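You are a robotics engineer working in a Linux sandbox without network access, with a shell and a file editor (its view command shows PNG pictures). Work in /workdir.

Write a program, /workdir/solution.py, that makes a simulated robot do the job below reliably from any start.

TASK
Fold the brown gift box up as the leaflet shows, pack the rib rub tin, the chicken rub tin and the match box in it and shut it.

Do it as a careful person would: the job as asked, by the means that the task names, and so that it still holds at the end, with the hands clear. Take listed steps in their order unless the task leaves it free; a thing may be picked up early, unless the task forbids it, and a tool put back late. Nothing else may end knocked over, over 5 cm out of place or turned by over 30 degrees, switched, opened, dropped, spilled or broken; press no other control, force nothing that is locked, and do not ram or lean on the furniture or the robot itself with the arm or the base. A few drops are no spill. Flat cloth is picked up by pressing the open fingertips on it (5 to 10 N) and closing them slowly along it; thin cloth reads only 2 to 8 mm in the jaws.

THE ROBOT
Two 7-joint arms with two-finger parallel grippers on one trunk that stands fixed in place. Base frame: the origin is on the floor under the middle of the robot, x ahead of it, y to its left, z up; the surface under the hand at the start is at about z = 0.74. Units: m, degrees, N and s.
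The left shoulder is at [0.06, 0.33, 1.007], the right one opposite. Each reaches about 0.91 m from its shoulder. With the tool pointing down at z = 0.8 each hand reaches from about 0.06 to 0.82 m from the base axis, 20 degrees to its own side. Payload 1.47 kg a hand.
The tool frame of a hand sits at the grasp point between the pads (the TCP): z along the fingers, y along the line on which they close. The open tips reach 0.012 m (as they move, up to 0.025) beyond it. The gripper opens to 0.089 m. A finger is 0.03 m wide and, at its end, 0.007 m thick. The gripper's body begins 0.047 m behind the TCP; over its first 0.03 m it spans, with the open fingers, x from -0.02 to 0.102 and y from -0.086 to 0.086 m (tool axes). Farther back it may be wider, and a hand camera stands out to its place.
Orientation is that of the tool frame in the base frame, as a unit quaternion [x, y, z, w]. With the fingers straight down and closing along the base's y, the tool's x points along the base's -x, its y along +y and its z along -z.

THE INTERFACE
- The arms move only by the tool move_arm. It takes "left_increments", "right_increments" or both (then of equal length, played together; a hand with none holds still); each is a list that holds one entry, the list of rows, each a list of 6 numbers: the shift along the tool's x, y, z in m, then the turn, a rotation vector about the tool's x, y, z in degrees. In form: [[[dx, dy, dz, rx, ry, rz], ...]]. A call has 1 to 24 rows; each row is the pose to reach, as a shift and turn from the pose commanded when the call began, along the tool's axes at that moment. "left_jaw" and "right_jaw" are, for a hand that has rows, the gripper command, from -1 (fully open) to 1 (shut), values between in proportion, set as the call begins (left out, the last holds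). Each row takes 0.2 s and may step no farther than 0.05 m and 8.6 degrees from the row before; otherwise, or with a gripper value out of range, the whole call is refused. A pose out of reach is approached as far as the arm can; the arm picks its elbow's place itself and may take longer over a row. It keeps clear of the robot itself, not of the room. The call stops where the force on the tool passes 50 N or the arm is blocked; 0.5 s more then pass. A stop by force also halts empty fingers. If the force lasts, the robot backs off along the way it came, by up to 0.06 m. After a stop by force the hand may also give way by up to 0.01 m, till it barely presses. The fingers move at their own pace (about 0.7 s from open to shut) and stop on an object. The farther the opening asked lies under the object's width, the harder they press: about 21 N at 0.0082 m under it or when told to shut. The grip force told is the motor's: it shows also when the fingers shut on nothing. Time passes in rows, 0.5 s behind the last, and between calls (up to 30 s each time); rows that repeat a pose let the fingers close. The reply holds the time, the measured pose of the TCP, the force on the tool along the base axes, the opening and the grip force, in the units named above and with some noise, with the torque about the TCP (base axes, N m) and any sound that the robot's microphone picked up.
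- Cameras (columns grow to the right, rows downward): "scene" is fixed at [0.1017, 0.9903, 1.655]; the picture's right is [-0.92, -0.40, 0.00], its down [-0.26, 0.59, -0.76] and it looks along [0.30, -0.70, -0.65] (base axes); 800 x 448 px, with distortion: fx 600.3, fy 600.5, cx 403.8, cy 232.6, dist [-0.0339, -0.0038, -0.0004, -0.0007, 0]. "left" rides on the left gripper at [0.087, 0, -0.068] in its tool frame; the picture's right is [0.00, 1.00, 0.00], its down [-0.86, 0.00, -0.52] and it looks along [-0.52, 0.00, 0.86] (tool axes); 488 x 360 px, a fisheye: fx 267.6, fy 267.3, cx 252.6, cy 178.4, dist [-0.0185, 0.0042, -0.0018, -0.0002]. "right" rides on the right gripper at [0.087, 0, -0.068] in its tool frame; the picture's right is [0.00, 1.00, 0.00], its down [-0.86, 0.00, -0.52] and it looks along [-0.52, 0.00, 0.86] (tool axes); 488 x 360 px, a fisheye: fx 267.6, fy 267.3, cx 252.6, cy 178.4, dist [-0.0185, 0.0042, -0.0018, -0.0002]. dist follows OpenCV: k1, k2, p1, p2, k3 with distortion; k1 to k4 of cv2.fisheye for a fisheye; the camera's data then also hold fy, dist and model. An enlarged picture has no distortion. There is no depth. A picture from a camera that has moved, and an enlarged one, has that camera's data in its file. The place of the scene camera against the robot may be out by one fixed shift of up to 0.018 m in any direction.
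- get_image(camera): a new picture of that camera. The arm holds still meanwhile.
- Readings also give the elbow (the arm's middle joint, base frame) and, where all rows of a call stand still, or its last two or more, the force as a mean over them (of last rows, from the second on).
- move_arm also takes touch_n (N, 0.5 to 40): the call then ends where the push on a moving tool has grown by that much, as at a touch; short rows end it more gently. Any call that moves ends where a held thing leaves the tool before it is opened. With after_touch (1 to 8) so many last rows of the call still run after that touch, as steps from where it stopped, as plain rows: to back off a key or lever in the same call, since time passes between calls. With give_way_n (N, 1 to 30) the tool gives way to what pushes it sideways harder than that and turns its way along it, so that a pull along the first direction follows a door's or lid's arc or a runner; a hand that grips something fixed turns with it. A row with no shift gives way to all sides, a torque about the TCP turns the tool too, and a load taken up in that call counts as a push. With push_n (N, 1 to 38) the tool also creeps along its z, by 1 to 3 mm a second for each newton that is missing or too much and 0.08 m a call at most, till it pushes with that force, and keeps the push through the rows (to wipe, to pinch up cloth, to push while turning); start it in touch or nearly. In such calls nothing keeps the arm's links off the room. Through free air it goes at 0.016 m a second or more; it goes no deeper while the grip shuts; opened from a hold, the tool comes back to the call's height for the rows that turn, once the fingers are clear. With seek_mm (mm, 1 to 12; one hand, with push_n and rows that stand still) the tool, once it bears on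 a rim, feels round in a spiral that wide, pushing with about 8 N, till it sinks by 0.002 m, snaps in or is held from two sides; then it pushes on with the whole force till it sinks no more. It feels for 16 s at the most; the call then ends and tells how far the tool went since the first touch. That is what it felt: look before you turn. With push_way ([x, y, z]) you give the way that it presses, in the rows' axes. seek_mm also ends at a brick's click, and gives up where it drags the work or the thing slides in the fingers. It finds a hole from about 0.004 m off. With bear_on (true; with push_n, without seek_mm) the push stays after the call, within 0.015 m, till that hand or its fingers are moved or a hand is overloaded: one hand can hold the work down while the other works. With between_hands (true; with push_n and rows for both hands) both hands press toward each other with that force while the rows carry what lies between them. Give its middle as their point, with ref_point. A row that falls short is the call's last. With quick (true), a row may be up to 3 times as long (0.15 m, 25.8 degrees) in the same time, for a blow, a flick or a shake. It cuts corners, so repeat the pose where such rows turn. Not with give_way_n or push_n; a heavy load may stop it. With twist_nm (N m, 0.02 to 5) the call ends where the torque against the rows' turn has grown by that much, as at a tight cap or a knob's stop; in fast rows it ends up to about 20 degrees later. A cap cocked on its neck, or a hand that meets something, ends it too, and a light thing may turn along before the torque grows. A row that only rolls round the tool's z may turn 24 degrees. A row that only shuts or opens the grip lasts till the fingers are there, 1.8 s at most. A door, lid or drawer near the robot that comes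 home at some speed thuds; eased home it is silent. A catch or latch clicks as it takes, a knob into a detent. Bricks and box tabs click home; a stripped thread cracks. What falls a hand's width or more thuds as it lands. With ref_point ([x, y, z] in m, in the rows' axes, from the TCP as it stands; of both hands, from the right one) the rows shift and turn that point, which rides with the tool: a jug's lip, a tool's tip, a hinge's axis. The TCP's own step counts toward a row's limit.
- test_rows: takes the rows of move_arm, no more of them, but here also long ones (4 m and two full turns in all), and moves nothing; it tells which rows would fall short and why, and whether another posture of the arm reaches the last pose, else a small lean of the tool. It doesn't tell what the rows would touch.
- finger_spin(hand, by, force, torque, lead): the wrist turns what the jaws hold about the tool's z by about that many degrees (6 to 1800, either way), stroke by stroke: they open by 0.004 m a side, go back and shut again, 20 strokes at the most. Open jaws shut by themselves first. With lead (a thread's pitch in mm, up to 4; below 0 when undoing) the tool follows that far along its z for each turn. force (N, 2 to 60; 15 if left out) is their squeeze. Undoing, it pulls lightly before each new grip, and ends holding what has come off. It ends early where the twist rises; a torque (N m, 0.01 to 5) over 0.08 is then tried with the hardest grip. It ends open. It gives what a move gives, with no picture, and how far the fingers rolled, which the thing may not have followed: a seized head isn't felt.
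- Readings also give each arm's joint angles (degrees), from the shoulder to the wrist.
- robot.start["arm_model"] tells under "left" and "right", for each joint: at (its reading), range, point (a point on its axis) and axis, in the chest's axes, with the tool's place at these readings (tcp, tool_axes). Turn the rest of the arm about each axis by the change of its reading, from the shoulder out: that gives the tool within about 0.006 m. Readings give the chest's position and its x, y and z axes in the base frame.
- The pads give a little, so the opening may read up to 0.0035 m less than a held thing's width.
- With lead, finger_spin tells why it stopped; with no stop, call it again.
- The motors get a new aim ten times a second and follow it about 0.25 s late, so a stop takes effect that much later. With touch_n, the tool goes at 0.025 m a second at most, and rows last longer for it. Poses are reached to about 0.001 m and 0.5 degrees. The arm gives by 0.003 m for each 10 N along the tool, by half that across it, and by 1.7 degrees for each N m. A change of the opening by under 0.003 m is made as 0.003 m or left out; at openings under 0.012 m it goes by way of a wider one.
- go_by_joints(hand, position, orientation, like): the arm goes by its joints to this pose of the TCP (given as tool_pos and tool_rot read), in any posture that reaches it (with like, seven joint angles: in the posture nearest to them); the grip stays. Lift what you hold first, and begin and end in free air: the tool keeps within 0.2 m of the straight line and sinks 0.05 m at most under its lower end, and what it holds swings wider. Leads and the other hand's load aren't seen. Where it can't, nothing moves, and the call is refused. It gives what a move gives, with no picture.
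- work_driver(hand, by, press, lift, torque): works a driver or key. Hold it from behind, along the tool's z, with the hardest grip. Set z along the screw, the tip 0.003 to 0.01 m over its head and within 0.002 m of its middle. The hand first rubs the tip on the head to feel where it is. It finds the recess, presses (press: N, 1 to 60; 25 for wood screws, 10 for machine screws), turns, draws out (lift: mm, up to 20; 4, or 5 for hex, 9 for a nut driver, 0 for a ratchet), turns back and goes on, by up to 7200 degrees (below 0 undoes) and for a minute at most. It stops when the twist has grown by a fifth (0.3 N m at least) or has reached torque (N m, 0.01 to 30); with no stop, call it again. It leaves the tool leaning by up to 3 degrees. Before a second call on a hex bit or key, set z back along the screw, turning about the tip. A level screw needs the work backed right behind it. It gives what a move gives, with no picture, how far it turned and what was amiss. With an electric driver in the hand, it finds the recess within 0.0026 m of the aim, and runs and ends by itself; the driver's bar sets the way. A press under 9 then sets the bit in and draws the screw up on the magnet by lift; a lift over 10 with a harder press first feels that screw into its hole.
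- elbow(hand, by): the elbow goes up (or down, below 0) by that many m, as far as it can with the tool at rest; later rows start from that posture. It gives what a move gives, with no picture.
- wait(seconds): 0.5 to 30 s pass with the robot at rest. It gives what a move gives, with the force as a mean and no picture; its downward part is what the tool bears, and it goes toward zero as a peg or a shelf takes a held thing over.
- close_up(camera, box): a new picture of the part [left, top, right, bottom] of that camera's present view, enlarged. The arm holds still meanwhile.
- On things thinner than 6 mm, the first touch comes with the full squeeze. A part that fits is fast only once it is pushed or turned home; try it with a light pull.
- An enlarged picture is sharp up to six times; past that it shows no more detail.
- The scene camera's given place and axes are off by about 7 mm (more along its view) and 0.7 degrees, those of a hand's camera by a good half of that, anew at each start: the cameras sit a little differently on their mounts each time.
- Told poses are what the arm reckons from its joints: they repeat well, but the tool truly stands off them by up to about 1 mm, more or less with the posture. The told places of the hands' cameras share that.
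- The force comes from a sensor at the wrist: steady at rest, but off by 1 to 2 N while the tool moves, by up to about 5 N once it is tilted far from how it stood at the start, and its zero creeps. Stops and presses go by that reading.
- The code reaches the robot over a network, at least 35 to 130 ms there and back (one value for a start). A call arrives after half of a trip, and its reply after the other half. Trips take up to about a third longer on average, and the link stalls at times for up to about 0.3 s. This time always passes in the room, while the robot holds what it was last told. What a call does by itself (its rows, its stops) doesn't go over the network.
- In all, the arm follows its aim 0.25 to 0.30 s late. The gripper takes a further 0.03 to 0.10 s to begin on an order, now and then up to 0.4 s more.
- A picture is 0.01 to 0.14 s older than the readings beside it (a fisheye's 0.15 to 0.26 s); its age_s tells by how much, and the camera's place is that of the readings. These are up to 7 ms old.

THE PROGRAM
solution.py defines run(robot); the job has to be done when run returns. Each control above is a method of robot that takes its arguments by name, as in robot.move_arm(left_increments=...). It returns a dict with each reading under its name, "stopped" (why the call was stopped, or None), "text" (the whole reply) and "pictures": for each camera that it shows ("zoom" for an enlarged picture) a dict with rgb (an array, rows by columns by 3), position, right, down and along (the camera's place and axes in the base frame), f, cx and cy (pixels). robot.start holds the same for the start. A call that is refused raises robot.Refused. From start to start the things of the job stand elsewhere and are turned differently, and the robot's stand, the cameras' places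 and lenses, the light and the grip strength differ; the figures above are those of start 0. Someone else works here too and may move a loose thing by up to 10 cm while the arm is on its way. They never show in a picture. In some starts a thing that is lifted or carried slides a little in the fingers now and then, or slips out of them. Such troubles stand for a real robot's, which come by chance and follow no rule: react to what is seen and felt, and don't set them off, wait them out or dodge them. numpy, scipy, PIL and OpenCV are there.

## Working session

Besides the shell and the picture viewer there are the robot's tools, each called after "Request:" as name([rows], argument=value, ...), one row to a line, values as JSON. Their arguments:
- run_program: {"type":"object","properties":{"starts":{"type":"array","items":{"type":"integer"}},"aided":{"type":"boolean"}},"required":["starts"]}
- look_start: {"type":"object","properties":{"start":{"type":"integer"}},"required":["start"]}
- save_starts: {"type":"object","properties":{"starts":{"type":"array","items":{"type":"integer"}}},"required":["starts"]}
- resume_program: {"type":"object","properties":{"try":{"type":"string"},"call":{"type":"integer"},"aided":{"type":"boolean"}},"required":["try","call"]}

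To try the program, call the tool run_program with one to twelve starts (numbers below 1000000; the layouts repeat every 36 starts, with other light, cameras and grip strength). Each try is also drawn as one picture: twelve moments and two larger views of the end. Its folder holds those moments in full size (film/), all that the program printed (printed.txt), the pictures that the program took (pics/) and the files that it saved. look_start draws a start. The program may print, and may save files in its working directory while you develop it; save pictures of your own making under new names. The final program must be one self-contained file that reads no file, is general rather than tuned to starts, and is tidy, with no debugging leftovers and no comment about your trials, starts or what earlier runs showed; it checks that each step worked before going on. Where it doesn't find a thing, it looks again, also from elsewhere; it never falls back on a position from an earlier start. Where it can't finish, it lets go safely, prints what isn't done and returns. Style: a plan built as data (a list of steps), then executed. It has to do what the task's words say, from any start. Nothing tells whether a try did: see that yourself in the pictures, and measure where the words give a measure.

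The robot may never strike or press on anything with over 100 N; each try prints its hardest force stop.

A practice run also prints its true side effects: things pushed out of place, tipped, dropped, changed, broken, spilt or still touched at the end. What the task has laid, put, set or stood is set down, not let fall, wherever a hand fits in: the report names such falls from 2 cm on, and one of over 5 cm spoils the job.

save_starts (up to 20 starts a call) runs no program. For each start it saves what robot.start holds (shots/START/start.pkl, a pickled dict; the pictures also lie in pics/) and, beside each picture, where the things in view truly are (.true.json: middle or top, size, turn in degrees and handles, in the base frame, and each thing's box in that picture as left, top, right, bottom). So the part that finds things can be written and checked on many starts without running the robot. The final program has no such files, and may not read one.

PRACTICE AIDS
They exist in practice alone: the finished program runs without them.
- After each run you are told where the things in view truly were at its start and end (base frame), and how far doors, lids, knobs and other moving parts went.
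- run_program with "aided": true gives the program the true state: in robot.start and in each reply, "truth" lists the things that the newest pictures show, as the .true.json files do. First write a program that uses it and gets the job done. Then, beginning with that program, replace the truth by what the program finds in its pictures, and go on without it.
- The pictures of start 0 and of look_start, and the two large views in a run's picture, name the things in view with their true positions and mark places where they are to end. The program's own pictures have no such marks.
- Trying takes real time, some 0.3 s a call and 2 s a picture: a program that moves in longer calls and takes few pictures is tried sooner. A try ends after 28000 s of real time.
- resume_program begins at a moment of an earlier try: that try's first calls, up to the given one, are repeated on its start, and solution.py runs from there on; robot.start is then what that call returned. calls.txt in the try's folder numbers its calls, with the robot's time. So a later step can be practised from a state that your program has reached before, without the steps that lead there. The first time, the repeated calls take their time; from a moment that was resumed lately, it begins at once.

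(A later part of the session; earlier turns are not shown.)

Request:
run_program(starts=[121,125,128,134,136,137,138,139,143,127], aided=true)

```text
start 121: the program ran to its end; ended at 543 s after 330 calls; force stops 0; side effects: none; picture: runs/054_start121/film.png
truly, at the start (base frame, m): brown gift box middle [0.467, 0.087, 0.741], turned -120.0 degrees; rib rub tin middle [0.434, -0.283, 0.748], turned 102.0 degrees; brown gift box inside top [0.471, 0.085, 0.743], turned -120.0 degrees; chicken rub tin middle [0.584, -0.312, 0.748], turned 118.0 degrees; match box middle [0.556, 0.461, 0.748], turned 143.0 degrees; brown gift box left front ear middle [0.446, 0.255, 0.741], turned to -0.0 degrees (shut 90.0, open 0.0); brown gift box front wall middle [0.378, 0.138, 0.741], turned to 0.0 degrees (shut 90.0, open 0.0); brown gift box left outer wall middle [0.539, 0.213, 0.741], turned to 0.0 degrees (shut 90.0, open 0.0); brown gift box right inner wall middle [0.356, -0.107, 0.741], turned to 0.0 degrees (shut 90.0, open 0.0); brown gift box left wall top middle [0.559, 0.247, 0.741], turned to 0.0 degrees (shut 90.0, open 0.0); brown gift box right back ear middle [0.488, -0.081, 0.741], turned to 0.0 degrees (shut 90.0, open 0.0); brown gift box right wall top middle [0.375, -0.073, 0.741], turned to 0.0 degrees (shut 90.0, open 0.0); brown gift box right outer wall middle [0.395, -0.039, 0.741], turned to 0.0 degrees (shut 90.0, open 0.0); brown gift box left inner wall middle [0.579, 0.282, 0.741], turned to 0.0 degrees (shut 90.0, open 0.0); brown gift box right lid wing middle [0.583, -0.123, 0.741], turned to 0.0 degrees (shut 90.0, open 0.0); brown gift box right front ear middle [0.312, 0.02, 0.741], turned to -0.0 degrees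 (shut 90.0, open 0.0)
truly, at the end (base frame, m): brown gift box right wall top middle [0.461, -0.105, 0.815], turned to 86.6 degrees (shut 90.0, open 0.0); brown gift box left wall top middle [0.462, 0.105, 0.815], turned to 86.1 degrees (shut 90.0, open 0.0); brown gift box right lid wing middle [0.461, -0.098, 0.786], turned to 89.2 degrees (shut 90.0, open 0.0); brown gift box left lid wing middle [0.462, 0.097, 0.786], turned to 89.2 degrees (shut 90.0, open 0.0); brown gift box right outer wall middle [0.461, -0.109, 0.778], turned to 89.6 degrees (shut 90.0, open 0.0); brown gift box left outer wall middle [0.462, 0.108, 0.778], turned to 89.6 degrees (shut 90.0, open 0.0); brown gift box right inner wall middle [0.461, -0.102, 0.779], turned to 92.8 degrees (shut 90.0, open 0.0); brown gift box lid middle [0.462, 0.0, 0.813], turned to 90.0 degrees (shut 90.0, open 0.0); brown gift box tuck flap middle [0.397, 0.0, 0.779], turned to 89.6 degrees (shut 90.0, open 0.0); brown gift box front wall middle [0.394, 0.0, 0.778], turned to 89.3 degrees (shut 90.0, open 0.0); brown gift box back wall middle [0.527, -0.001, 0.778], turned to 91.0 degrees (shut 90.0, open 0.0)
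truly, parts that move: brown gift box left front ear turns from 90 (shut) to 0 (open) degrees: -0 at the start, -1 to 172 on the way, 89.6 at the end; brown gift box front wall turns from 90 (shut) to 0 (open) degrees: 0 at the start, 0 to 90.8 on the way, 89.3 at the end; brown gift box left outer wall turns from 90 (shut) to 0 (open) degrees: 0 at the start, 0 to 90.3 on the way, 89.6 at the end; brown gift box right inner wall turns from 90 (shut) to 0 (open) degrees: 0 at the start, 0 to 108.5 on the way, 92.8 at the end; brown gift box left wall top turns from 90 (shut) to 0 (open) degrees: 0 at the start, -0.1 to 99.5 on the way, 86.1 at the end; brown gift box right back ear turns from 90 (shut) to 0 (open) degrees: 0 at the start, -1.1 to 169.8 on the way, 89.6 at the end; brown gift box right wall top turns from 90 (shut) to 0 (open) degrees: 0 at the start, 0 to 98.9 on the way, 86.6 at the end; brown gift box right outer wall turns from 90 (shut) to 0 (open) degrees: 0 at the start, 0 to 90.3 on the way, 89.6 at the end
end 542.8

start 125: the program ran to its end; ended at 552 s after 334 calls; force stops 0; side effects: none; picture: runs/054_start125/film.png
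truly, at the start (base frame, m): brown gift box middle [0.43, 0.109, 0.741], turned -98.0 degrees; rib rub tin middle [0.622, -0.225, 0.748], turned 124.0 degrees; brown gift box inside top [0.434, 0.108, 0.743], turned -98.0 degrees; chicken rub tin middle [0.366, -0.256, 0.748], turned 42.0 degrees; match box middle [0.453, 0.474, 0.748], turned -131.0 degrees; brown gift box right inner wall middle [0.4, -0.114, 0.741], turned to 0.0 degrees (shut 90.0, open 0.0); brown gift box right wall top middle [0.405, -0.075, 0.741], turned to 0.0 degrees (shut 90.0, open 0.0); brown gift box right outer wall middle [0.41, -0.035, 0.741], turned to -0.0 degrees (shut 90.0, open 0.0); brown gift box left outer wall middle [0.449, 0.252, 0.741], turned to 0.0 degrees (shut 90.0, open 0.0); brown gift box right back ear middle [0.513, -0.039, 0.741], turned to 0.0 degrees (shut 90.0, open 0.0); brown gift box left wall top middle [0.454, 0.292, 0.741], turned to 0.0 degrees (shut 90.0, open 0.0); brown gift box left back ear middle [0.548, 0.229, 0.741], turned to 0.0 degrees (shut 90.0, open 0.0); brown gift box left front ear middle [0.347, 0.256, 0.741], turned to -0.0 degrees (shut 90.0, open 0.0); brown gift box left inner wall middle [0.459, 0.331, 0.741], turned to 0.0 degrees (shut 90.0, open 0.0); brown gift box back wall middle [0.532, 0.095, 0.741], turned to -0.0 degrees (shut 90.0, open 0.0); brown gift box right front ear middle [0.311, -0.012, 0.741], turned to -0.0 degrees (shut 90.0, open 0.0)
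truly, at the end (base frame, m): brown gift box right wall top middle [0.461, -0.106, 0.815], turned to 87.3 degrees (shut 90.0, open 0.0); brown gift box left wall top middle [0.462, 0.104, 0.815], turned to 86.6 degrees (shut 90.0, open 0.0); brown gift box right lid wing middle [0.462, -0.098, 0.786], turned to 89.2 degrees (shut 90.0, open 0.0); brown gift box right outer wall middle [0.461, -0.11, 0.778], turned to 89.6 degrees (shut 90.0, open 0.0); brown gift box left lid wing middle [0.462, 0.096, 0.786], turned to 89.2 degrees (shut 90.0, open 0.0); brown gift box left outer wall middle [0.462, 0.108, 0.778], turned to 89.6 degrees (shut 90.0, open 0.0); brown gift box right inner wall middle [0.461, -0.102, 0.779], turned to 92.2 degrees (shut 90.0, open 0.0); brown gift box lid middle [0.462, -0.001, 0.813], turned to 90.1 degrees (shut 90.0, open 0.0); brown gift box front wall middle [0.395, -0.001, 0.778], turned to 89.3 degrees (shut 90.0, open 0.0); brown gift box back wall middle [0.528, -0.001, 0.778], turned to 91.0 degrees (shut 90.0, open 0.0)
truly, parts that move: brown gift box right inner wall turns from 90 (shut) to 0 (open) degrees: 0 at the start, 0 to 108.2 on the way, 92.2 at the end; brown gift box right wall top turns from 90 (shut) to 0 (open) degrees: 0 at the start, 0 to 99.5 on the way, 87.3 at the end; brown gift box right outer wall turns from 90 (shut) to 0 (open) degrees: -0 at the start, -0 to 90.3 on the way, 89.6 at the end; brown gift box left outer wall turns from 90 (shut) to 0 (open) degrees: 0 at the start, 0 to 90.3 on the way, 89.6 at the end; brown gift box right back ear turns from 90 (shut) to 0 (open) degrees: 0 at the start, -1 to 171.4 on the way, 89.6 at the end; brown gift box left wall top turns from 90 (shut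) to 0 (open) degrees: 0 at the start, 0 to 98.9 on the way, 86.6 at the end; brown gift box left back ear turns from 90 (shut) to 0 (open) degrees: 0 at the start, -4.8 to 164.7 on the way, 89.6 at the end; brown gift box left front ear turns from 90 (shut) to 0 (open) degrees: -0 at the start, -1 to 172 on the way, 89.6 at the end
Could not pack the chicken rub tin: the right hand did not get hold of the chicken rub tin.
end 552.2

start 128: the program ran to its end; ended at 556 s after 329 calls; force stops 0; side effects: none; picture: runs/054_start128/film.png
truly, at the start (base frame, m): brown gift box middle [0.524, -0.086, 0.741], turned -69.0 degrees; rib rub tin middle [0.479, -0.416, 0.748], turned -34.0 degrees; brown gift box inside top [0.528, -0.085, 0.743], turned -69.0 degrees; chicken rub tin middle [0.677, -0.383, 0.748], turned -3.0 degrees; match box middle [0.565, 0.23, 0.748], turned -167.0 degrees; brown gift box right front ear middle [0.478, -0.249, 0.741], turned to -0.0 degrees (shut 90.0, open 0.0); brown gift box left inner wall middle [0.445, 0.123, 0.741], turned to 0.0 degrees (shut 90.0, open 0.0); brown gift box left wall top middle [0.459, 0.086, 0.741], turned to 0.0 degrees (shut 90.0, open 0.0); brown gift box left front ear middle [0.381, 0.004, 0.741], turned to -0.0 degrees (shut 90.0, open 0.0); brown gift box left outer wall middle [0.473, 0.049, 0.741], turned to 0.0 degrees (shut 90.0, open 0.0); brown gift box right wall top middle [0.59, -0.259, 0.741], turned to 0.0 degrees (shut 90.0, open 0.0); brown gift box right inner wall middle [0.604, -0.296, 0.741], turned to 0.0 degrees (shut 90.0, open 0.0); brown gift box right outer wall middle [0.576, -0.222, 0.741], turned to -0.0 degrees (shut 90.0, open 0.0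); brown gift box front wall middle [0.428, -0.123, 0.741], turned to 0.0 degrees (shut 90.0, open 0.0); brown gift box left back ear middle [0.571, 0.076, 0.741], turned to 0.0 degrees (shut 90.0, open 0.0); brown gift box right back ear middle [0.668, -0.176, 0.741], turned to 0.0 degrees (shut 90.0, open 0.0)
truly, at the end (base frame, m): brown gift box left wall top middle [0.458, 0.106, 0.815], turned to 86.8 degrees (shut 90.0, open 0.0); brown gift box right wall top middle [0.459, -0.105, 0.815], turned to 86.8 degrees (shut 90.0, open 0.0); brown gift box left lid wing middle [0.458, 0.098, 0.786], turned to 89.2 degrees (shut 90.0, open 0.0); brown gift box right lid wing middle [0.459, -0.097, 0.786], turned to 89.2 degrees (shut 90.0, open 0.0); brown gift box left outer wall middle [0.458, 0.109, 0.778], turned to 89.6 degrees (shut 90.0, open 0.0); brown gift box right outer wall middle [0.459, -0.108, 0.778], turned to 89.6 degrees (shut 90.0, open 0.0); brown gift box right inner wall middle [0.459, -0.101, 0.779], turned to 92.6 degrees (shut 90.0, open 0.0); brown gift box lid middle [0.459, 0.0, 0.813], turned to 90.0 degrees (shut 90.0, open 0.0); brown gift box tuck flap middle [0.395, 0.0, 0.779], turned to 89.6 degrees (shut 90.0, open 0.0); brown gift box back wall middle [0.525, 0.001, 0.778], turned to 91.0 degrees (shut 90.0, open 0.0); brown gift box front wall middle [0.392, 0.0, 0.778], turned to 89.3 degrees (shut 90.0, open 0.0)
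truly, parts that move: brown gift box right front ear turns from 90 (shut) to 0 (open) degrees: -0 at the start, -1 to 172 on the way, 89.6 at the end; brown gift box left inner wall turns from 90 (shut) to 0 (open) degrees: 0 at the start, 0 to 109.3 on the way, 92.6 at the end; brown gift box left wall top turns from 90 (shut) to 0 (open) degrees: 0 at the start, 0 to 99.5 on the way, 86.8 at the end; brown gift box left front ear turns from 90 (shut) to 0 (open) degrees: -0 at the start, -1 to 172 on the way, 89.6 at the end; brown gift box left outer wall turns from 90 (shut) to 0 (open) degrees: 0 at the start, 0 to 90.3 on the way, 89.6 at the end; brown gift box right wall top turns from 90 (shut) to 0 (open) degrees: 0 at the start, 0 to 99 on the way, 86.8 at the end; brown gift box right inner wall turns from 90 (shut) to 0 (open) degrees: 0 at the start, 0 to 108.6 on the way, 92.6 at the end; brown gift box right outer wall turns from 90 (shut) to 0 (open) degrees: -0 at the start, -0 to 90.3 on the way, 89.6 at the end
end 555.6

start 134: the program ran to its end; ended at 583 s after 330 calls; force stops 0; side effects: none; picture: runs/054_start134/film.png
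truly, at the start (base frame, m): brown gift box middle [0.424, -0.085, 0.741], turned -95.0 degrees; rib rub tin middle [0.359, -0.442, 0.748], turned 83.0 degrees; brown gift box inside top [0.428, -0.086, 0.743], turned -95.0 degrees; chicken rub tin middle [0.564, -0.36, 0.748], turned -38.0 degrees; match box middle [0.371, 0.321, 0.748], turned 35.0 degrees; brown gift box right inner wall middle [0.404, -0.309, 0.741], turned to 0.0 degrees (shut 90.0, open 0.0); brown gift box right wall top middle [0.407, -0.27, 0.741], turned to 0.0 degrees (shut 90.0, open 0.0); brown gift box left outer wall middle [0.437, 0.059, 0.741], turned to 0.0 degrees (shut 90.0, open 0.0); brown gift box left wall top middle [0.441, 0.099, 0.741], turned to 0.0 degrees (shut 90.0, open 0.0); brown gift box right outer wall middle [0.411, -0.23, 0.741], turned to -0.0 degrees (shut 90.0, open 0.0); brown gift box left inner wall middle [0.444, 0.138, 0.741], turned to 0.0 degrees (shut 90.0, open 0.0); brown gift box left back ear middle [0.538, 0.04, 0.741], turned to 0.0 degrees (shut 90.0, open 0.0); brown gift box right back ear middle [0.513, -0.229, 0.741], turned to 0.0 degrees (shut 90.0, open 0.0); brown gift box left front ear middle [0.335, 0.058, 0.741], turned to -0.0 degrees (shut 90.0, open 0.0); brown gift box right front ear middle [0.31, -0.211, 0.741], turned to -0.0 degrees (shut 90.0, open 0.0); brown gift box back wall middle [0.527, -0.095, 0.741], turned to -0.0 degrees (shut 90.0, open 0.0)
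truly, at the end (base frame, m): brown gift box left wall top middle [0.46, 0.106, 0.815], turned to 89.1 degrees (shut 90.0, open 0.0); brown gift box right wall top middle [0.461, -0.104, 0.815], turned to 87.7 degrees (shut 90.0, open 0.0); brown gift box left lid wing middle [0.46, 0.098, 0.786], turned to 89.2 degrees (shut 90.0, open 0.0); brown gift box left outer wall middle [0.46, 0.109, 0.778], turned to 89.6 degrees (shut 90.0, open 0.0); brown gift box right outer wall middle [0.461, -0.108, 0.778], turned to 89.6 degrees (shut 90.0, open 0.0); brown gift box left inner wall middle [0.46, 0.102, 0.779], turned to 90.3 degrees (shut 90.0, open 0.0); brown gift box lid middle [0.461, 0.001, 0.813], turned to 90.0 degrees (shut 90.0, open 0.0); brown gift box front wall middle [0.394, 0.0, 0.778], turned to 89.3 degrees (shut 90.0, open 0.0); brown gift box back wall middle [0.527, 0.001, 0.778], turned to 91.0 degrees (shut 90.0, open 0.0)
truly, parts that move: brown gift box right inner wall turns from 90 (shut) to 0 (open) degrees: 0 at the start, 0 to 109.2 on the way, 91.7 at the end; brown gift box right wall top turns from 90 (shut) to 0 (open) degrees: 0 at the start, 0 to 99.3 on the way, 87.7 at the end; brown gift box left outer wall turns from 90 (shut) to 0 (open) degrees: 0 at the start, 0 to 90.3 on the way, 89.6 at the end; brown gift box left wall top turns from 90 (shut) to 0 (open) degrees: 0 at the start, 0 to 99.2 on the way, 89.1 at the end; brown gift box right outer wall turns from 90 (shut) to 0 (open) degrees: -0 at the start, -0 to 90.3 on the way, 89.6 at the end; brown gift box left inner wall turns from 90 (shut) to 0 (open) degrees: 0 at the start, 0 to 109.1 on the way, 90.3 at the end; brown gift box left back ear turns from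 90 (shut) to 0 (open) degrees: 0 at the start, -4.3 to 163.8 on the way, 89.6 at the end; brown gift box right back ear turns from 90 (shut) to 0 (open) degrees: 0 at the start, -1.1 to 169.6 on the way, 89.6 at the end
end 582.4

start 136: the program ran to its end; ended at 571 s after 330 calls; force stops 0; side effects: none; picture: runs/054_start136/film.png
truly, at the start (base frame, m): brown gift box middle [0.418, 0.101, 0.741], turned -76.0 degrees; rib rub tin middle [0.35, -0.205, 0.748], turned 141.0 degrees; brown gift box inside top [0.422, 0.102, 0.743], turned -76.0 degrees; chicken rub tin middle [0.566, -0.269, 0.748], turned 12.0 degrees; match box middle [0.412, 0.515, 0.748], turned 3.0 degrees; brown gift box right inner wall middle [0.473, -0.116, 0.741], turned to 0.0 degrees (shut 90.0, open 0.0); brown gift box right wall top middle [0.463, -0.078, 0.741], turned to 0.0 degrees (shut 90.0, open 0.0); brown gift box left back ear middle [0.484, 0.257, 0.741], turned to 0.0 degrees (shut 90.0, open 0.0); brown gift box left wall top middle [0.373, 0.28, 0.741], turned to 0.0 degrees (shut 90.0, open 0.0); brown gift box left inner wall middle [0.364, 0.319, 0.741], turned to 0.0 degrees (shut 90.0, open 0.0); brown gift box left outer wall middle [0.383, 0.242, 0.741], turned to 0.0 degrees (shut 90.0, open 0.0); brown gift box right outer wall middle [0.453, -0.04, 0.741], turned to -0.0 degrees (shut 90.0, open 0.0); brown gift box right back ear middle [0.55, -0.005, 0.741], turned to 0.0 degrees (shut 90.0, open 0.0); brown gift box left lid wing middle [0.587, 0.272, 0.741], turned to 0.0 degrees (shut 90.0, open 0.0); brown gift box right front ear middle [0.352, -0.055, 0.741], turned to -0.0 degrees (shut 90.0, open 0.0); brown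 gift box left front ear middle [0.287, 0.207, 0.741], turned to -0.0 degrees (shut 90.0, open 0.0)
truly, at the end (base frame, m): brown gift box left wall top middle [0.458, 0.106, 0.815], turned to 87.3 degrees (shut 90.0, open 0.0); brown gift box right wall top middle [0.458, -0.104, 0.815], turned to 86.9 degrees (shut 90.0, open 0.0); brown gift box left lid wing middle [0.458, 0.098, 0.785], turned to 89.2 degrees (shut 90.0, open 0.0); brown gift box right lid wing middle [0.458, -0.097, 0.785], turned to 89.2 degrees (shut 90.0, open 0.0); brown gift box left outer wall middle [0.458, 0.109, 0.778], turned to 89.6 degrees (shut 90.0, open 0.0); brown gift box right outer wall middle [0.458, -0.108, 0.778], turned to 89.6 degrees (shut 90.0, open 0.0); brown gift box right inner wall middle [0.458, -0.101, 0.779], turned to 92.5 degrees (shut 90.0, open 0.0); brown gift box lid middle [0.458, 0.001, 0.813], turned to 90.4 degrees (shut 90.0, open 0.0); brown gift box front wall middle [0.391, 0.001, 0.778], turned to 89.4 degrees (shut 90.0, open 0.0)
truly, parts that move: brown gift box right inner wall turns from 90 (shut) to 0 (open) degrees: 0 at the start, 0 to 109.6 on the way, 92.5 at the end; brown gift box right wall top turns from 90 (shut) to 0 (open) degrees: 0 at the start, 0 to 99.6 on the way, 86.9 at the end; brown gift box left back ear turns from 90 (shut) to 0 (open) degrees: 0 at the start, -6.3 to 166.2 on the way, 89.6 at the end; brown gift box left wall top turns from 90 (shut) to 0 (open) degrees: 0 at the start, 0 to 99.3 on the way, 87.3 at the end; brown gift box left inner wall turns from 90 (shut) to 0 (open) degrees: 0 at the start, 0 to 109.3 on the way, 92.2 at the end; brown gift box left outer wall turns from 90 (shut) to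 0 (open) degrees: 0 at the start, 0 to 90.3 on the way, 89.6 at the end; brown gift box right outer wall turns from 90 (shut) to 0 (open) degrees: -0 at the start, -0.2 to 90.3 on the way, 89.6 at the end; brown gift box right back ear turns from 90 (shut) to 0 (open) degrees: 0 at the start, -1 to 170.3 on the way, 89.6 at the end
end 570.5

start 137: the program ran to its end; ended at 523 s after 314 calls; force stops 0; side effects: none; picture: runs/054_start137/film.png
truly, at the start (base frame, m): brown gift box middle [0.335, 0.004, 0.741], turned -90.0 degrees; rib rub tin middle [0.338, -0.36, 0.748], turned 118.0 degrees; brown gift box inside top [0.339, 0.004, 0.743], turned -90.0 degrees; chicken rub tin middle [0.476, -0.265, 0.748], turned 109.0 degrees; match box middle [0.496, 0.364, 0.748], turned -151.0 degrees; brown gift box left back ear middle [0.438, 0.138, 0.741], turned to 0.0 degrees (shut 90.0, open 0.0); brown gift box right inner wall middle [0.334, -0.22, 0.741], turned to 0.0 degrees (shut 90.0, open 0.0); brown gift box left lid wing middle [0.541, 0.127, 0.741], turned to 0.0 degrees (shut 90.0, open 0.0); brown gift box back wall middle [0.439, 0.003, 0.741], turned to -0.0 degrees (shut 90.0, open 0.0); brown gift box right wall top middle [0.334, -0.181, 0.741], turned to 0.0 degrees (shut 90.0, open 0.0); brown gift box left outer wall middle [0.336, 0.149, 0.741], turned to 0.0 degrees (shut 90.0, open 0.0); brown gift box lid middle [0.54, 0.002, 0.741], turned to -0.0 degrees (shut 90.0, open 0.0); brown gift box right back ear middle [0.436, -0.132, 0.741], turned to 0.0 degrees (shut 90.0, open 0.0); brown gift box left wall top middle [0.337, 0.189, 0.741], turned to 0.0 degrees (shut 90.0, open 0.0); brown gift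 box right outer wall middle [0.334, -0.141, 0.741], turned to -0.0 degrees (shut 90.0, open 0.0); brown gift box left inner wall middle [0.337, 0.228, 0.741], turned to 0.0 degrees (shut 90.0, open 0.0)
truly, at the end (base frame, m): brown gift box right wall top middle [0.463, -0.105, 0.815], turned to 88.6 degrees (shut 90.0, open 0.0); brown gift box left wall top middle [0.461, 0.105, 0.815], turned to 87.5 degrees (shut 90.0, open 0.0); brown gift box right lid wing middle [0.463, -0.097, 0.785], turned to 89.2 degrees (shut 90.0, open 0.0); brown gift box left lid wing middle [0.462, 0.097, 0.785], turned to 89.2 degrees (shut 90.0, open 0.0); brown gift box right outer wall middle [0.463, -0.108, 0.778], turned to 89.6 degrees (shut 90.0, open 0.0); brown gift box left outer wall middle [0.461, 0.109, 0.778], turned to 89.6 degrees (shut 90.0, open 0.0); brown gift box right inner wall middle [0.463, -0.101, 0.779], turned to 90.8 degrees (shut 90.0, open 0.0); brown gift box lid middle [0.462, 0.0, 0.813], turned to 90.3 degrees (shut 90.0, open 0.0); brown gift box front wall middle [0.395, 0.0, 0.778], turned to 89.3 degrees (shut 90.0, open 0.0)
truly, parts that move: brown gift box left back ear turns from 90 (shut) to 0 (open) degrees: 0 at the start, -5.7 to 166.1 on the way, 89.6 at the end; brown gift box right inner wall turns from 90 (shut) to 0 (open) degrees: 0 at the start, 0 to 109.6 on the way, 90.8 at the end; brown gift box left lid wing turns from 90 (shut) to 0 (open) degrees: 0 at the start, -0.4 to 164 on the way, 89.2 at the end; brown gift box back wall turns from 90 (shut) to 0 (open) degrees: -0 at the start, -0 to 91.1 on the way, 91 at the end; brown gift box right wall top turns from 90 (shut) to 0 (open) degrees: 0 at the start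, 0 to 99.5 on the way, 88.6 at the end; brown gift box left outer wall turns from 90 (shut) to 0 (open) degrees: 0 at the start, 0 to 90.3 on the way, 89.6 at the end; brown gift box lid turns from 90 (shut) to 0 (open) degrees: -0 at the start, -6.5 to 90.3 on the way, 90.3 at the end; brown gift box right back ear turns from 90 (shut) to 0 (open) degrees: 0 at the start, -1.1 to 171 on the way, 89.6 at the end
end 523.0

start 138: the program ran to its end; ended at 569 s after 343 calls; force stops 0; side effects: none; picture: runs/054_start138/film.png
truly, at the start (base frame, m): brown gift box middle [0.421, 0.055, 0.741], turned -128.0 degrees; rib rub tin middle [0.488, -0.408, 0.748], turned 164.0 degrees; brown gift box inside top [0.424, 0.053, 0.743], turned -128.0 degrees; chicken rub tin middle [0.314, -0.27, 0.748], turned 10.0 degrees; match box middle [0.361, 0.353, 0.748], turned -9.0 degrees; brown gift box right lid wing middle [0.507, -0.169, 0.741], turned to 0.0 degrees (shut 90.0, open 0.0); brown gift box right back ear middle [0.418, -0.114, 0.741], turned to 0.0 degrees (shut 90.0, open 0.0); brown gift box left outer wall middle [0.509, 0.17, 0.741], turned to 0.0 degrees (shut 90.0, open 0.0); brown gift box lid middle [0.582, -0.07, 0.741], turned to -0.0 degrees (shut 90.0, open 0.0); brown gift box left front ear middle [0.423, 0.224, 0.741], turned to -0.0 degrees (shut 90.0, open 0.0); brown gift box front wall middle [0.339, 0.118, 0.741], turned to 0.0 degrees (shut 90.0, open 0.0); brown gift box left wall top middle [0.534, 0.201, 0.741], turned to 0.0 degrees (shut 90.0, open 0.0); brown gift box back wall middle [0.502, -0.008, 0.741], turned to -0.0 degrees (shut 90.0, open 0.0); brown gift box right wall top middle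 [0.308, -0.091, 0.741], turned to 0.0 degrees (shut 90.0, open 0.0); brown gift box right outer wall middle [0.332, -0.06, 0.741], turned to -0.0 degrees (shut 90.0, open 0.0); brown gift box tuck flap middle [0.66, -0.13, 0.741], turned to -0.0 degrees (shut 90.0, open 0.0)
truly, at the end (base frame, m): brown gift box right wall top middle [0.462, -0.106, 0.815], turned to 87.8 degrees (shut 90.0, open 0.0); brown gift box left wall top middle [0.462, 0.104, 0.815], turned to 87.6 degrees (shut 90.0, open 0.0); brown gift box right lid wing middle [0.461, -0.098, 0.786], turned to 89.2 degrees (shut 90.0, open 0.0); brown gift box right outer wall middle [0.462, -0.109, 0.778], turned to 89.6 degrees (shut 90.0, open 0.0); brown gift box left lid wing middle [0.462, 0.096, 0.786], turned to 89.2 degrees (shut 90.0, open 0.0); brown gift box right inner wall middle [0.462, -0.102, 0.779], turned to 91.6 degrees (shut 90.0, open 0.0); brown gift box left outer wall middle [0.462, 0.108, 0.778], turned to 89.6 degrees (shut 90.0, open 0.0); brown gift box left inner wall middle [0.462, 0.1, 0.779], turned to 91.9 degrees (shut 90.0, open 0.0); brown gift box lid middle [0.462, -0.001, 0.814], turned to 89.5 degrees (shut 90.0, open 0.0); brown gift box front wall middle [0.395, -0.001, 0.778], turned to 89.3 degrees (shut 90.0, open 0.0)
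truly, parts that move: brown gift box right lid wing turns from 90 (shut) to 0 (open) degrees: 0 at the start, 0 to 167 on the way, 89.2 at the end; brown gift box right back ear turns from 90 (shut) to 0 (open) degrees: 0 at the start, -1.1 to 169.3 on the way, 89.6 at the end; brown gift box left outer wall turns from 90 (shut) to 0 (open) degrees: 0 at the start, 0 to 90.3 on the way, 89.6 at the end; brown gift box lid turns from 90 (shut) to 0 (open) degrees: -0 at the start, -4.7 to 89.5 on the way, 89.5 at the end; brown gift box left front ear turns from 90 (shut) to 0 (open) degrees: -0 at the start, -1 to 172 on the way, 89.6 at the end; brown gift box front wall turns from 90 (shut) to 0 (open) degrees: 0 at the start, 0 to 91.1 on the way, 89.3 at the end; brown gift box left wall top turns from 90 (shut) to 0 (open) degrees: 0 at the start, 0 to 98.5 on the way, 87.6 at the end; brown gift box back wall turns from 90 (shut) to 0 (open) degrees: -0 at the start, -0 to 91.1 on the way, 91 at the end
end 569.2

start 139: the program ran to its end; ended at 677 s after 402 calls; force stops 0; side effects: none; picture: runs/054_start139/film.png
truly, at the start (base frame, m): brown gift box middle [0.524, 0.003, 0.741], turned -61.0 degrees; rib rub tin middle [0.431, -0.243, 0.748], turned 158.0 degrees; brown gift box inside top [0.527, 0.005, 0.743], turned -61.0 degrees; chicken rub tin middle [0.575, -0.365, 0.748], turned 172.0 degrees; match box middle [0.46, 0.326, 0.748], turned 138.0 degrees; brown gift box left back ear middle [0.549, 0.17, 0.741], turned to 0.0 degrees (shut 90.0, open 0.0); brown gift box left lid wing middle [0.644, 0.21, 0.741], turned to 0.0 degrees (shut 90.0, open 0.0); brown gift box left outer wall middle [0.454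, 0.13, 0.741], turned to 0.0 degrees (shut 90.0, open 0.0); brown gift box left wall top middle [0.435, 0.165, 0.741], turned to 0.0 degrees (shut 90.0, open 0.0); brown gift box left inner wall middle [0.417, 0.2, 0.741], turned to 0.0 degrees (shut 90.0, open 0.0); brown gift box back wall middle [0.614, 0.052, 0.741], turned to -0.0 degrees (shut 90.0, open 0.0); brown gift box lid middle [0.703, 0.101, 0.741], turned to -0.0 degrees (shut 90.0, open 0.0); brown gift box right inner wall middle [0.631, -0.194, 0.741], turned to 0.0 degrees (shut 90.0, open 0.0); brown gift box right wall top middle [0.612, -0.16, 0.741], turned to 0.0 degrees (shut 90.0, open 0.0); brown gift box right front ear middle [0.499, -0.165, 0.741], turned to -0.0 degrees (shut 90.0, open 0.0); brown gift box right outer wall middle [0.593, -0.125, 0.741], turned to -0.0 degrees (shut 90.0, open 0.0)
truly, at the end (base frame, m): brown gift box left wall top middle [0.459, 0.107, 0.815], turned to 87.1 degrees (shut 90.0, open 0.0); brown gift box right wall top middle [0.459, -0.104, 0.815], turned to 87.4 degrees (shut 90.0, open 0.0); brown gift box left lid wing middle [0.459, 0.099, 0.785], turned to 89.2 degrees (shut 90.0, open 0.0); brown gift box left outer wall middle [0.459, 0.11, 0.778], turned to 89.6 degrees (shut 90.0, open 0.0); brown gift box right lid wing middle [0.459, -0.096, 0.785], turned to 89.2 degrees (shut 90.0, open 0.0); brown gift box right outer wall middle [0.459, -0.107, 0.778], turned to 89.6 degrees (shut 90.0, open 0.0); brown gift box left inner wall middle [0.459, 0.103, 0.779], turned to 92.3 degrees (shut 90.0, open 0.0); brown gift box right inner wall middle [0.459, -0.1, 0.779], turned to 92.1 degrees (shut 90.0, open 0.0); brown gift box lid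 middle [0.459, 0.001, 0.813], turned to 90.4 degrees (shut 90.0, open 0.0); brown gift box front wall middle [0.392, 0.002, 0.778], turned to 89.3 degrees (shut 90.0, open 0.0)
truly, parts that move: brown gift box left back ear turns from 90 (shut) to 0 (open) degrees: 0 at the start, -4.6 to 164.8 on the way, 89.6 at the end; brown gift box left lid wing turns from 90 (shut) to 0 (open) degrees: 0 at the start, -0.5 to 164.6 on the way, 89.2 at the end; brown gift box left outer wall turns from 90 (shut) to 0 (open) degrees: 0 at the start, 0 to 90.3 on the way, 89.6 at the end; brown gift box left wall top turns from 90 (shut) to 0 (open) degrees: 0 at the start, 0 to 99.3 on the way, 87.1 at the end; brown gift box left inner wall turns from 90 (shut) to 0 (open) degrees: 0 at the start, 0 to 109.5 on the way, 92.3 at the end; brown gift box back wall turns from 90 (shut) to 0 (open) degrees: -0 at the start, -0 to 91.1 on the way, 91 at the end; brown gift box lid turns from 90 (shut) to 0 (open) degrees: -0 at the start, -5.8 to 90.4 on the way, 90.4 at the end; brown gift box right inner wall turns from 90 (shut) to 0 (open) degrees: 0 at the start, 0 to 108.8 on the way, 92.1 at the end
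Could not bring the blank to the table's edge: the right hand lost its hold.
Could not pack the match box: the left hand lost its hold.
Could not pack the rib rub tin: the right hand lost its hold.
Could not pack the chicken rub tin: the right hand lost its hold.
end 676.5

start 143: the program ran to its end; ended at 596 s after 354 calls; force stops 0; side effects: none; picture: runs/054_start143/film.png
truly, at the start (base frame, m): brown gift box middle [0.449, -0.031, 0.741], turned -65.0 degrees; rib rub tin middle [0.414, -0.402, 0.748], turned 9.0 degrees; brown gift box inside top [0.452, -0.029, 0.743], turned -65.0 degrees; chicken rub tin middle [0.728, -0.189, 0.748], turned -170.0 degrees; match box middle [0.488, 0.343, 0.748], turned -29.0 degrees; brown gift box left back ear middle [0.485, 0.135, 0.741], turned to 0.0 degrees (shut 90.0, open 0.0); brown gift box left wall top middle [0.372, 0.138, 0.741], turned to 0.0 degrees (shut 90.0, open 0.0); brown gift box left inner wall middle [0.355, 0.173, 0.741], turned to 0.0 degrees (shut 90.0, open 0.0); brown gift box left outer wall middle [0.388, 0.101, 0.741], turned to 0.0 degrees (shut 90.0, open 0.0); brown gift box right front ear middle [0.412, -0.196, 0.741], turned to -0.0 degrees (shut 90.0, open 0.0); brown gift box left lid wing middle [0.583, 0.168, 0.741], turned to 0.0 degrees (shut 90.0, open 0.0); brown gift box left front ear middle [0.3, 0.05, 0.741], turned to -0.0 degrees (shut 90.0, open 0.0); brown gift box back wall middle [0.542, 0.012, 0.741], turned to -0.0 degrees (shut 90.0, open 0.0); brown gift box right wall top middle [0.526, -0.199, 0.741], turned to 0.0 degrees (shut 90.0, open 0.0); brown gift box right outer wall middle [0.509, -0.162, 0.741], turned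 to -0.0 degrees (shut 90.0, open 0.0); brown gift box right inner wall middle [0.542, -0.234, 0.741], turned to 0.0 degrees (shut 90.0, open 0.0)
truly, at the end (base frame, m): brown gift box right wall top middle [0.459, -0.106, 0.815], turned to 86.6 degrees (shut 90.0, open 0.0); brown gift box left wall top middle [0.458, 0.104, 0.815], turned to 85.8 degrees (shut 90.0, open 0.0); brown gift box right lid wing middle [0.459, -0.098, 0.786], turned to 89.2 degrees (shut 90.0, open 0.0); brown gift box left lid wing middle [0.458, 0.096, 0.786], turned to 89.2 degrees (shut 90.0, open 0.0); brown gift box right outer wall middle [0.459, -0.109, 0.778], turned to 89.6 degrees (shut 90.0, open 0.0); brown gift box left outer wall middle [0.458, 0.108, 0.778], turned to 89.6 degrees (shut 90.0, open 0.0); brown gift box right inner wall middle [0.459, -0.102, 0.779], turned to 92.8 degrees (shut 90.0, open 0.0); brown gift box lid middle [0.459, -0.001, 0.814], turned to 89.7 degrees (shut 90.0, open 0.0); brown gift box front wall middle [0.392, -0.001, 0.778], turned to 89.3 degrees (shut 90.0, open 0.0)
truly, parts that move: brown gift box left back ear turns from 90 (shut) to 0 (open) degrees: 0 at the start, -5.2 to 161.4 on the way, 89.6 at the end; brown gift box left wall top turns from 90 (shut) to 0 (open) degrees: 0 at the start, 0 to 99.1 on the way, 85.8 at the end; brown gift box left inner wall turns from 90 (shut) to 0 (open) degrees: 0 at the start, 0 to 109.5 on the way, 93.6 at the end; brown gift box left outer wall turns from 90 (shut) to 0 (open) degrees: 0 at the start, 0 to 90.3 on the way, 89.6 at the end; brown gift box right front ear turns from 90 (shut) to 0 (open) degrees: -0 at the start, -1 to 172 on the way, 89.6 at the end; brown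 gift box left lid wing turns from 90 (shut) to 0 (open) degrees: 0 at the start, 0 to 164.2 on the way, 89.2 at the end; brown gift box left front ear turns from 90 (shut) to 0 (open) degrees: -0 at the start, -1 to 172 on the way, 89.6 at the end; brown gift box back wall turns from 90 (shut) to 0 (open) degrees: -0 at the start, -0 to 91.1 on the way, 91 at the end
Could not pack the rib rub tin: the right hand lost its hold.
end 595.4

start 127: the program ran to its end; ended at 836 s after 469 calls; force stops 0; side effects: none; picture: runs/054_start127/film.png
truly, at the start (base frame, m): brown gift box middle [0.669, -0.027, 0.741], turned 51.0 degrees; rib rub tin middle [0.474, -0.326, 0.748], turned 133.0 degrees; brown gift box inside top [0.666, -0.025, 0.743], turned 51.0 degrees; chicken rub tin middle [0.701, -0.397, 0.748], turned 96.0 degrees; match box middle [0.729, 0.322, 0.748], turned -70.0 degrees; brown gift box tuck flap middle [0.434, 0.162, 0.741], turned to -0.0 degrees (shut 90.0, open 0.0); brown gift box lid middle [0.51, 0.101, 0.741], turned to -0.0 degrees (shut 90.0, open 0.0); brown gift box left lid wing middle [0.431, 0.004, 0.741], turned to 0.0 degrees (shut 90.0, open 0.0); brown gift box right lid wing middle [0.587, 0.198, 0.741], turned to 0.0 degrees (shut 90.0, open 0.0); brown gift box left inner wall middle [0.529, -0.202, 0.741], turned to 0.0 degrees (shut 90.0, open 0.0); brown gift box left wall top middle [0.553, -0.171, 0.741], turned to 0.0 degrees (shut 90.0, open 0.0); brown gift box back wall middle [0.589, 0.037, 0.741], turned to -0.0 degrees (shut 90.0, open 0.0); brown gift box left back ear middle [0.505, -0.069, 0.741], turned to 0.0 degrees (shut 90.0, open 0.0); brown gift box left outer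 wall middle [0.578, -0.14, 0.741], turned to 0.0 degrees (shut 90.0, open 0.0); brown gift box right back ear middle [0.675, 0.142, 0.741], turned to 0.0 degrees (shut 90.0, open 0.0); brown gift box left front ear middle [0.664, -0.196, 0.741], turned to -0.0 degrees (shut 90.0, open 0.0)
truly, at the end (base frame, m): brown gift box left wall top middle [0.473, 0.106, 0.815], turned to 85.5 degrees (shut 90.0, open 0.0); brown gift box right wall top middle [0.479, -0.105, 0.815], turned to 86.4 degrees (shut 90.0, open 0.0); brown gift box left lid wing middle [0.472, 0.098, 0.796], turned to 89.1 degrees (shut 90.0, open 0.0); brown gift box right lid wing middle [0.478, -0.097, 0.796], turned to 89.0 degrees (shut 90.0, open 0.0); brown gift box left outer wall middle [0.473, 0.109, 0.778], turned to 89.6 degrees (shut 90.0, open 0.0); brown gift box right outer wall middle [0.479, -0.108, 0.778], turned to 89.6 degrees (shut 90.0, open 0.0); brown gift box lid middle [0.479, 0.001, 0.824], turned to 82.6 degrees (shut 90.0, open 0.0); brown gift box tuck flap middle [0.414, -0.001, 0.8], turned to 95.5 degrees (shut 90.0, open 0.0); brown gift box front wall middle [0.409, -0.001, 0.778], turned to 89.3 degrees (shut 90.0, open 0.0)
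truly, parts that move: brown gift box tuck flap turns from 90 (shut) to 0 (open) degrees: -0 at the start, -1.3 to 106.3 on the way, 95.5 at the end; brown gift box lid turns from 90 (shut) to 0 (open) degrees: -0 at the start, -4.8 to 82.9 on the way, 82.6 at the end; brown gift box left lid wing turns from 90 (shut) to 0 (open) degrees: 0 at the start, -0.2 to 164.4 on the way, 89.1 at the end; brown gift box right lid wing turns from 90 (shut) to 0 (open) degrees: 0 at the start, 0 to 167.6 on the way, 89 at the end; brown gift box left inner wall turns from 90 (shut) to 0 (open) degrees: 0 at the start, 0 to 109.1 on the way, 93.9 at the end; brown gift box left wall top turns from 90 (shut) to 0 (open) degrees: 0 at the start, 0 to 99.4 on the way, 85.5 at the end; brown gift box back wall turns from 90 (shut) to 0 (open) degrees: -0 at the start, -0 to 91.1 on the way, 89.2 at the end; brown gift box left back ear turns from 90 (shut) to 0 (open) degrees: 0 at the start, -3.3 to 162.5 on the way, 89.6 at the end
Could not tuck the flap in: the flap did not go in.
Could not press the lid shut: something keeps the lid up.
Could not press the lid shut: something keeps the lid up.
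Could not press the lid shut: something keeps the lid up.
Could not press the lid shut: something keeps the lid up.
Could not press the lid shut: something keeps the lid up.
Could not press the lid shut: something keeps the lid up.
GAVE UP at 17
```

```bash
cd /workdir && python3 dev/rep.py 054_start127 13 18 -v | cut -c1-190 | grep -vE "draw_back|stand_by|take_hold:90[56]|fold_wing" | head -60; python3 dev/rep.py 054_start121 13 17 -v | cut -c1-190 | grep -E "crease|tuck"
```

```text
/workdir/runs/054_start127
## 13 crease the tuck flap t=640 n=353
  #353 look 450/0 at [517, 0] -91 err [-1, 2] -0.2  | liw=94 lwt=86 low=90 lbe=90 lfe=90 bw=89 rbe=90 fw=90 riw=93 rwt=87 row=90 rfe=90
  #356 646s take_hold:907 l e=[0, -1, 0] 0.3 F=[1, 0, 1] o=2.8  | [518, -2, 742] -91.0 
  #357 651s crease_flap:1373 l e=[-1, 0, 0] 0.5 F=[1, 0, 0] o=2.8  | [533, -2, 742] -91.0 tf=52 l=4
  #358 653s crease_flap:1374 l e=[0, 0, 0] 0.2 F=[1, 1, 0] o=2.8  | [511, -2, 743] -90.0 tf=48 l=9
## 14 fold the lid's right wing t=653 n=358
  #361 look 417/0 at [509, 2] -91 err [-2, 4] -2.1 fl-5 | 
  #371 look 319/0 at [503, 1] -90 err [-1, 2] -0.5 fr-3 fl-3 | 
## 15 fold the lid's left wing t=671 n=371
  #374 677s take_hold:907 r e=[0, 1, 0] 0.6 F=[1, 1, -1] o=3.1  | [502, -1, 742] -90.0 
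  #380 look 221/0 at [501, 1] -90 err [0, 2] 0.1 fr-3 | 
  #390 look 270/0 at [500, 1] -91 err [-1, 2] -0.1 fr-4 fl-3 | 
## 16 tuck the flap in t=702 n=390
  #396 look 392/0 at [500, 1] -91 err [-1, 2] -0.3 fr-4 fl-4 | 
  #397 712s tuck:1408 r e=[0, 0, 0] 0.3 F=[0, 1, -1] o=30.8  | [501, -1, 741] -90.0 
  #398 714s tuck:1409 r e=[1, 1, 0] 0.1 F=[0, 1, 0] o=0.0  | [501, -1, 741] -90.0 
  #399 716s tuck:1410 l e=[0, 0, 0] 0.3 F=[0, 0, 0] o=85.1  | [501, -1, 741] -90.0 
  #400 717s tuck:1411 l e=[-1, 0, -1] 0.3 F=[1, -1, 0] o=85.1  | [501, -1, 741] -90.0 
  #401 721s tuck:1414 l e=[-3, 0, 0] 0.6 F=[-3, 0, 3] o=86.5  | [504, -2, 741] -91.0 l=57 tf=106 llw=89
  #402 724s tuck:1417 l e=[2, 0, 7] 1.5 F=[1, 2, 11] o=87.6 q=[37, 18, 0, 117, -1, 44, 128]  | [490, -2, 741] -90.0 l=68
  #403 727s tuck:1418 l e=[0, 0, 0] 0.1 F=[1, 0, 0] o=88.8 r e=[0, -1, 0] 0.2 F=[1, 1, -1] o=0.0  | [483, 0, 741] -90.0 
  #408 look 363/0 x9 at [484, 2] -90 err [1, 2] -0.2 fr-4 fl-44 | 
  #408 look 362/0 x9 at [484, 2] -90 err [1, 2] -0.2 fr-4 fl-44 | 
  #409 737s tuck:1408 r e=[0, 0, 0] 0.2 F=[1, 0, -1] o=0.0  | [483, 0, 741] -90.0 
  #410 739s tuck:1409 r e=[0, 0, 0] 0.4 F=[0, 1, 0] o=0.0  | [483, 0, 741] -90.0 
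  #411 740s tuck:1410 l e=[0, 1, 0] 0.4 F=[1, 0, 1] o=88.8  | [483, 0, 741] -90.0 
  #412 742s tuck:1411 l e=[0, 0, 0] 0.3 F=[1, 0, 0] o=84.8  | [483, 0, 741] -90.0 
  #413 745s tuck:1414 l e=[-3, 0, 0] 0.3 F=[-5, -1, 4] o=87.1  | [488, 0, 741] -90.0 l=74 tf=102
  #414 747s tuck:1417 l e=[19, 0, 11] 1.0 F=[-3, 0, 3] o=86.0 q=[30, 18, 7, 115, -3, 48, 129] row 4 (left hand): the held thing left the tool; the comman | [489, 0, 741] -90.0 l=68
  #415 750s tuck:1417 l e=[4, 0, 4] 1.2 F=[3, 0, 4] o=86.0  | [479, 0, 741] -89.0 l=76
  #416 752s tuck:1418 l e=[1, 0, 0] 0.6 F=[0, -1, 0] o=88.8 r e=[1, -1, 1] 0.7 F=[1, 1, 0] o=0.0  | [476, 1, 741] -88.0 
  #421 look 340/0 x9 at [477, 3] -89 err [1, 2] -0.2 fr-4 | 
## 17 press the lid shut t=759 n=421
  #422 762s press_lid:1431 l e=[0, 0, 1] 0.3 F=[1, -1, 0] o=88.8  | [476, 1, 741] -88.0 
  #423 764s press_lid:1432 l e=[0, 1, 1] 0.2 F=[1, -1, 0] o=0.0  | [476, 1, 741] -88.0 
  #424 767s press_lid:1433 l e=[1, 0, 17] 0.3 F=[0, 0, 4] o=0.0 q=[25, 13, 17, 121, -6, 46, 137] row 13 (left hand): the force on the tool changed by as muc | [476, 1, 741] -88.0 l=82 tf=97
  #429 look 313/0 at [477, 3] -89 err [1, 2] -0.2 fr-4 li+7 fl-7 | 
  #430 774s press_lid:1431 l e=[0, 0, 0] 0.3 F=[0, -1, 0] o=0.0  | [476, 1, 741] -88.0 
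  #431 775s press_lid:1432 l e=[1, 0, 0] 0.1 F=[1, 0, 0] o=0.0  | [476, 1, 741] -88.0 
  #432 778s press_lid:1433 l e=[2, 0, 18] 0.3 F=[1, 0, 4] o=0.0 q=[27, 13, 15, 121, -5, 46, 136] row 13 (left hand): the force on the tool changed by as muc | [476, 1, 741] -88.0 
  #437 look 302/0 at [476, 3] -89 err [0, 2] -0.1 fr-4 li+6 fl-7 | 
  #438 786s press_lid:1431 l e=[0, 1, 0] 0.3 F=[1, 0, 0] o=0.0  | [476, 1, 741] -88.0 
  #439 788s press_lid:1432 l e=[1, 0, 0] 0.3 F=[1, 0, 0] o=0.0  | [476, 1, 741] -88.0 
  #440 791s press_lid:1433 l e=[1, 0, 18] 0.3 F=[0, 1, 4] o=0.0 q=[28, 13, 14, 121, -4, 46, 136] row 13 (left hand): the force on the tool changed by as muc | [476, 1, 741] -88.0 
  #445 look 298/0 at [476, 3] -89 err [0, 2] -0.1 fr-4 li+6 fl-6 | 
  #446 799s press_lid:1431 l e=[0, 1, 0] 0.3 F=[0, -1, 0] o=0.0  | [476, 1, 741] -88.0 
  #447 802s press_lid:1432 l e=[0, 0, 0] 0.0 F=[1, 0, 0] o=0.0  | [476, 1, 741] -88.0 
  #448 805s press_lid:1433 l e=[1, -1, 18] 0.2 F=[1, 0, 3] o=0.0 q=[25, 13, 17, 120, -5, 47, 137] row 13 (left hand): the force on the tool changed by as muc | [476, 1, 741] -88.0 
  #453 look 302/0 at [477, 3] -88 err [1, 2] -0.1 fr-4 li+6 fl-6 | 
  #454 812s press_lid:1431 l e=[0, 1, 0] 0.2 F=[1, -1, 0] o=0.0  | [476, 1, 741] -88.0 
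  #455 814s press_lid:1432 l e=[0, 0, 0] 0.2 F=[0, -1, 0] o=0.0  | [476, 1, 741] -88.0 
  #456 818s press_lid:1433 l e=[1, -1, 18] 0.4 F=[0, 0, 4] o=0.0 q=[27, 13, 15, 121, -5, 46, 137] row 13 (left hand): the force on the tool changed by as muc | [476, 1, 741] -88.0 
  #461 look 303/0 at [477, 3] -89 err [1, 2] -0.1 fr-4 li+5 fl-6 | 
  #462 825s press_lid:1431 l e=[1, 0, 0] 0.1 F=[1, 0, 0] o=0.0  | [476, 1, 741] -88.0 
  #463 827s press_lid:1432 l e=[1, 0, 0] 0.1 F=[1, -1, 0] o=0.0  | [476, 1, 741] -88.0 
  #464 830s press_lid:1433 l e=[1, -1, 18] 0.1 F=[1, -1, 3] o=0.0 q=[25, 14, 17, 120, -5, 47, 137] row 13 (left hand): the force on the tool changed by as muc | [476, 1, 741] -88.0 
  #469 look 301/0 at [476, 3] -88 err [0, 2] -0.0 fr-4 li+5 fl-6 | 
## 13 crease the tuck flap t=440 n=267
  #271 451s crease_flap:1373 l e=[0, 0, 0] 0.3 F=[0, -1, 1] o=2.8  | [515, 1, 742] -90.0 tf=51 l=6
  #272 452s crease_flap:1374 l e=[0, 0, 0] 0.2 F=[0, -2, 1] o=2.8  | [484, -1, 742] -90.0 
## 16 tuck the flap in t=499 n=304
  #311 509s tuck:1408 r e=[0, 1, 0] 0.3 F=[0, 0, 1] o=30.7  | [477, -2, 741] -90.0 
  #312 512s tuck:1409 r e=[0, -1, 0] 0.2 F=[0, 0, 0] o=0.0  | [477, -2, 741] -90.0 
  #313 514s tuck:1410 l e=[0, 1, 0] 0.0 F=[0, 0, 1] o=84.3  | [477, -2, 741] -90.0 
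  #314 516s tuck:1411 l e=[0, 1, 0] 0.2 F=[0, 0, 0] o=84.3  | [477, -2, 741] -90.0 
  #315 519s tuck:1414 l e=[-3, 0, 0] 0.4 F=[-4, -2, 3] o=85.6  | [480, -2, 741] -91.0 l=58 tf=107 llw=89
  #316 523s tuck:1417 l e=[3, 0, 6] 1.3 F=[1, 2, 9] o=86.5 q=[35, 15, 4, 121, -3, 43, 131]  | [469, -1, 741] -90.0 l=73 tf=102
  #317 525s tuck:1418 l e=[0, 0, 0] 0.2 F=[0, 0, 0] o=88.7 r e=[0, -1, 0] 0.2 F=[0, 0, 0] o=0.0  | [461, 0, 741] -90.0 
```

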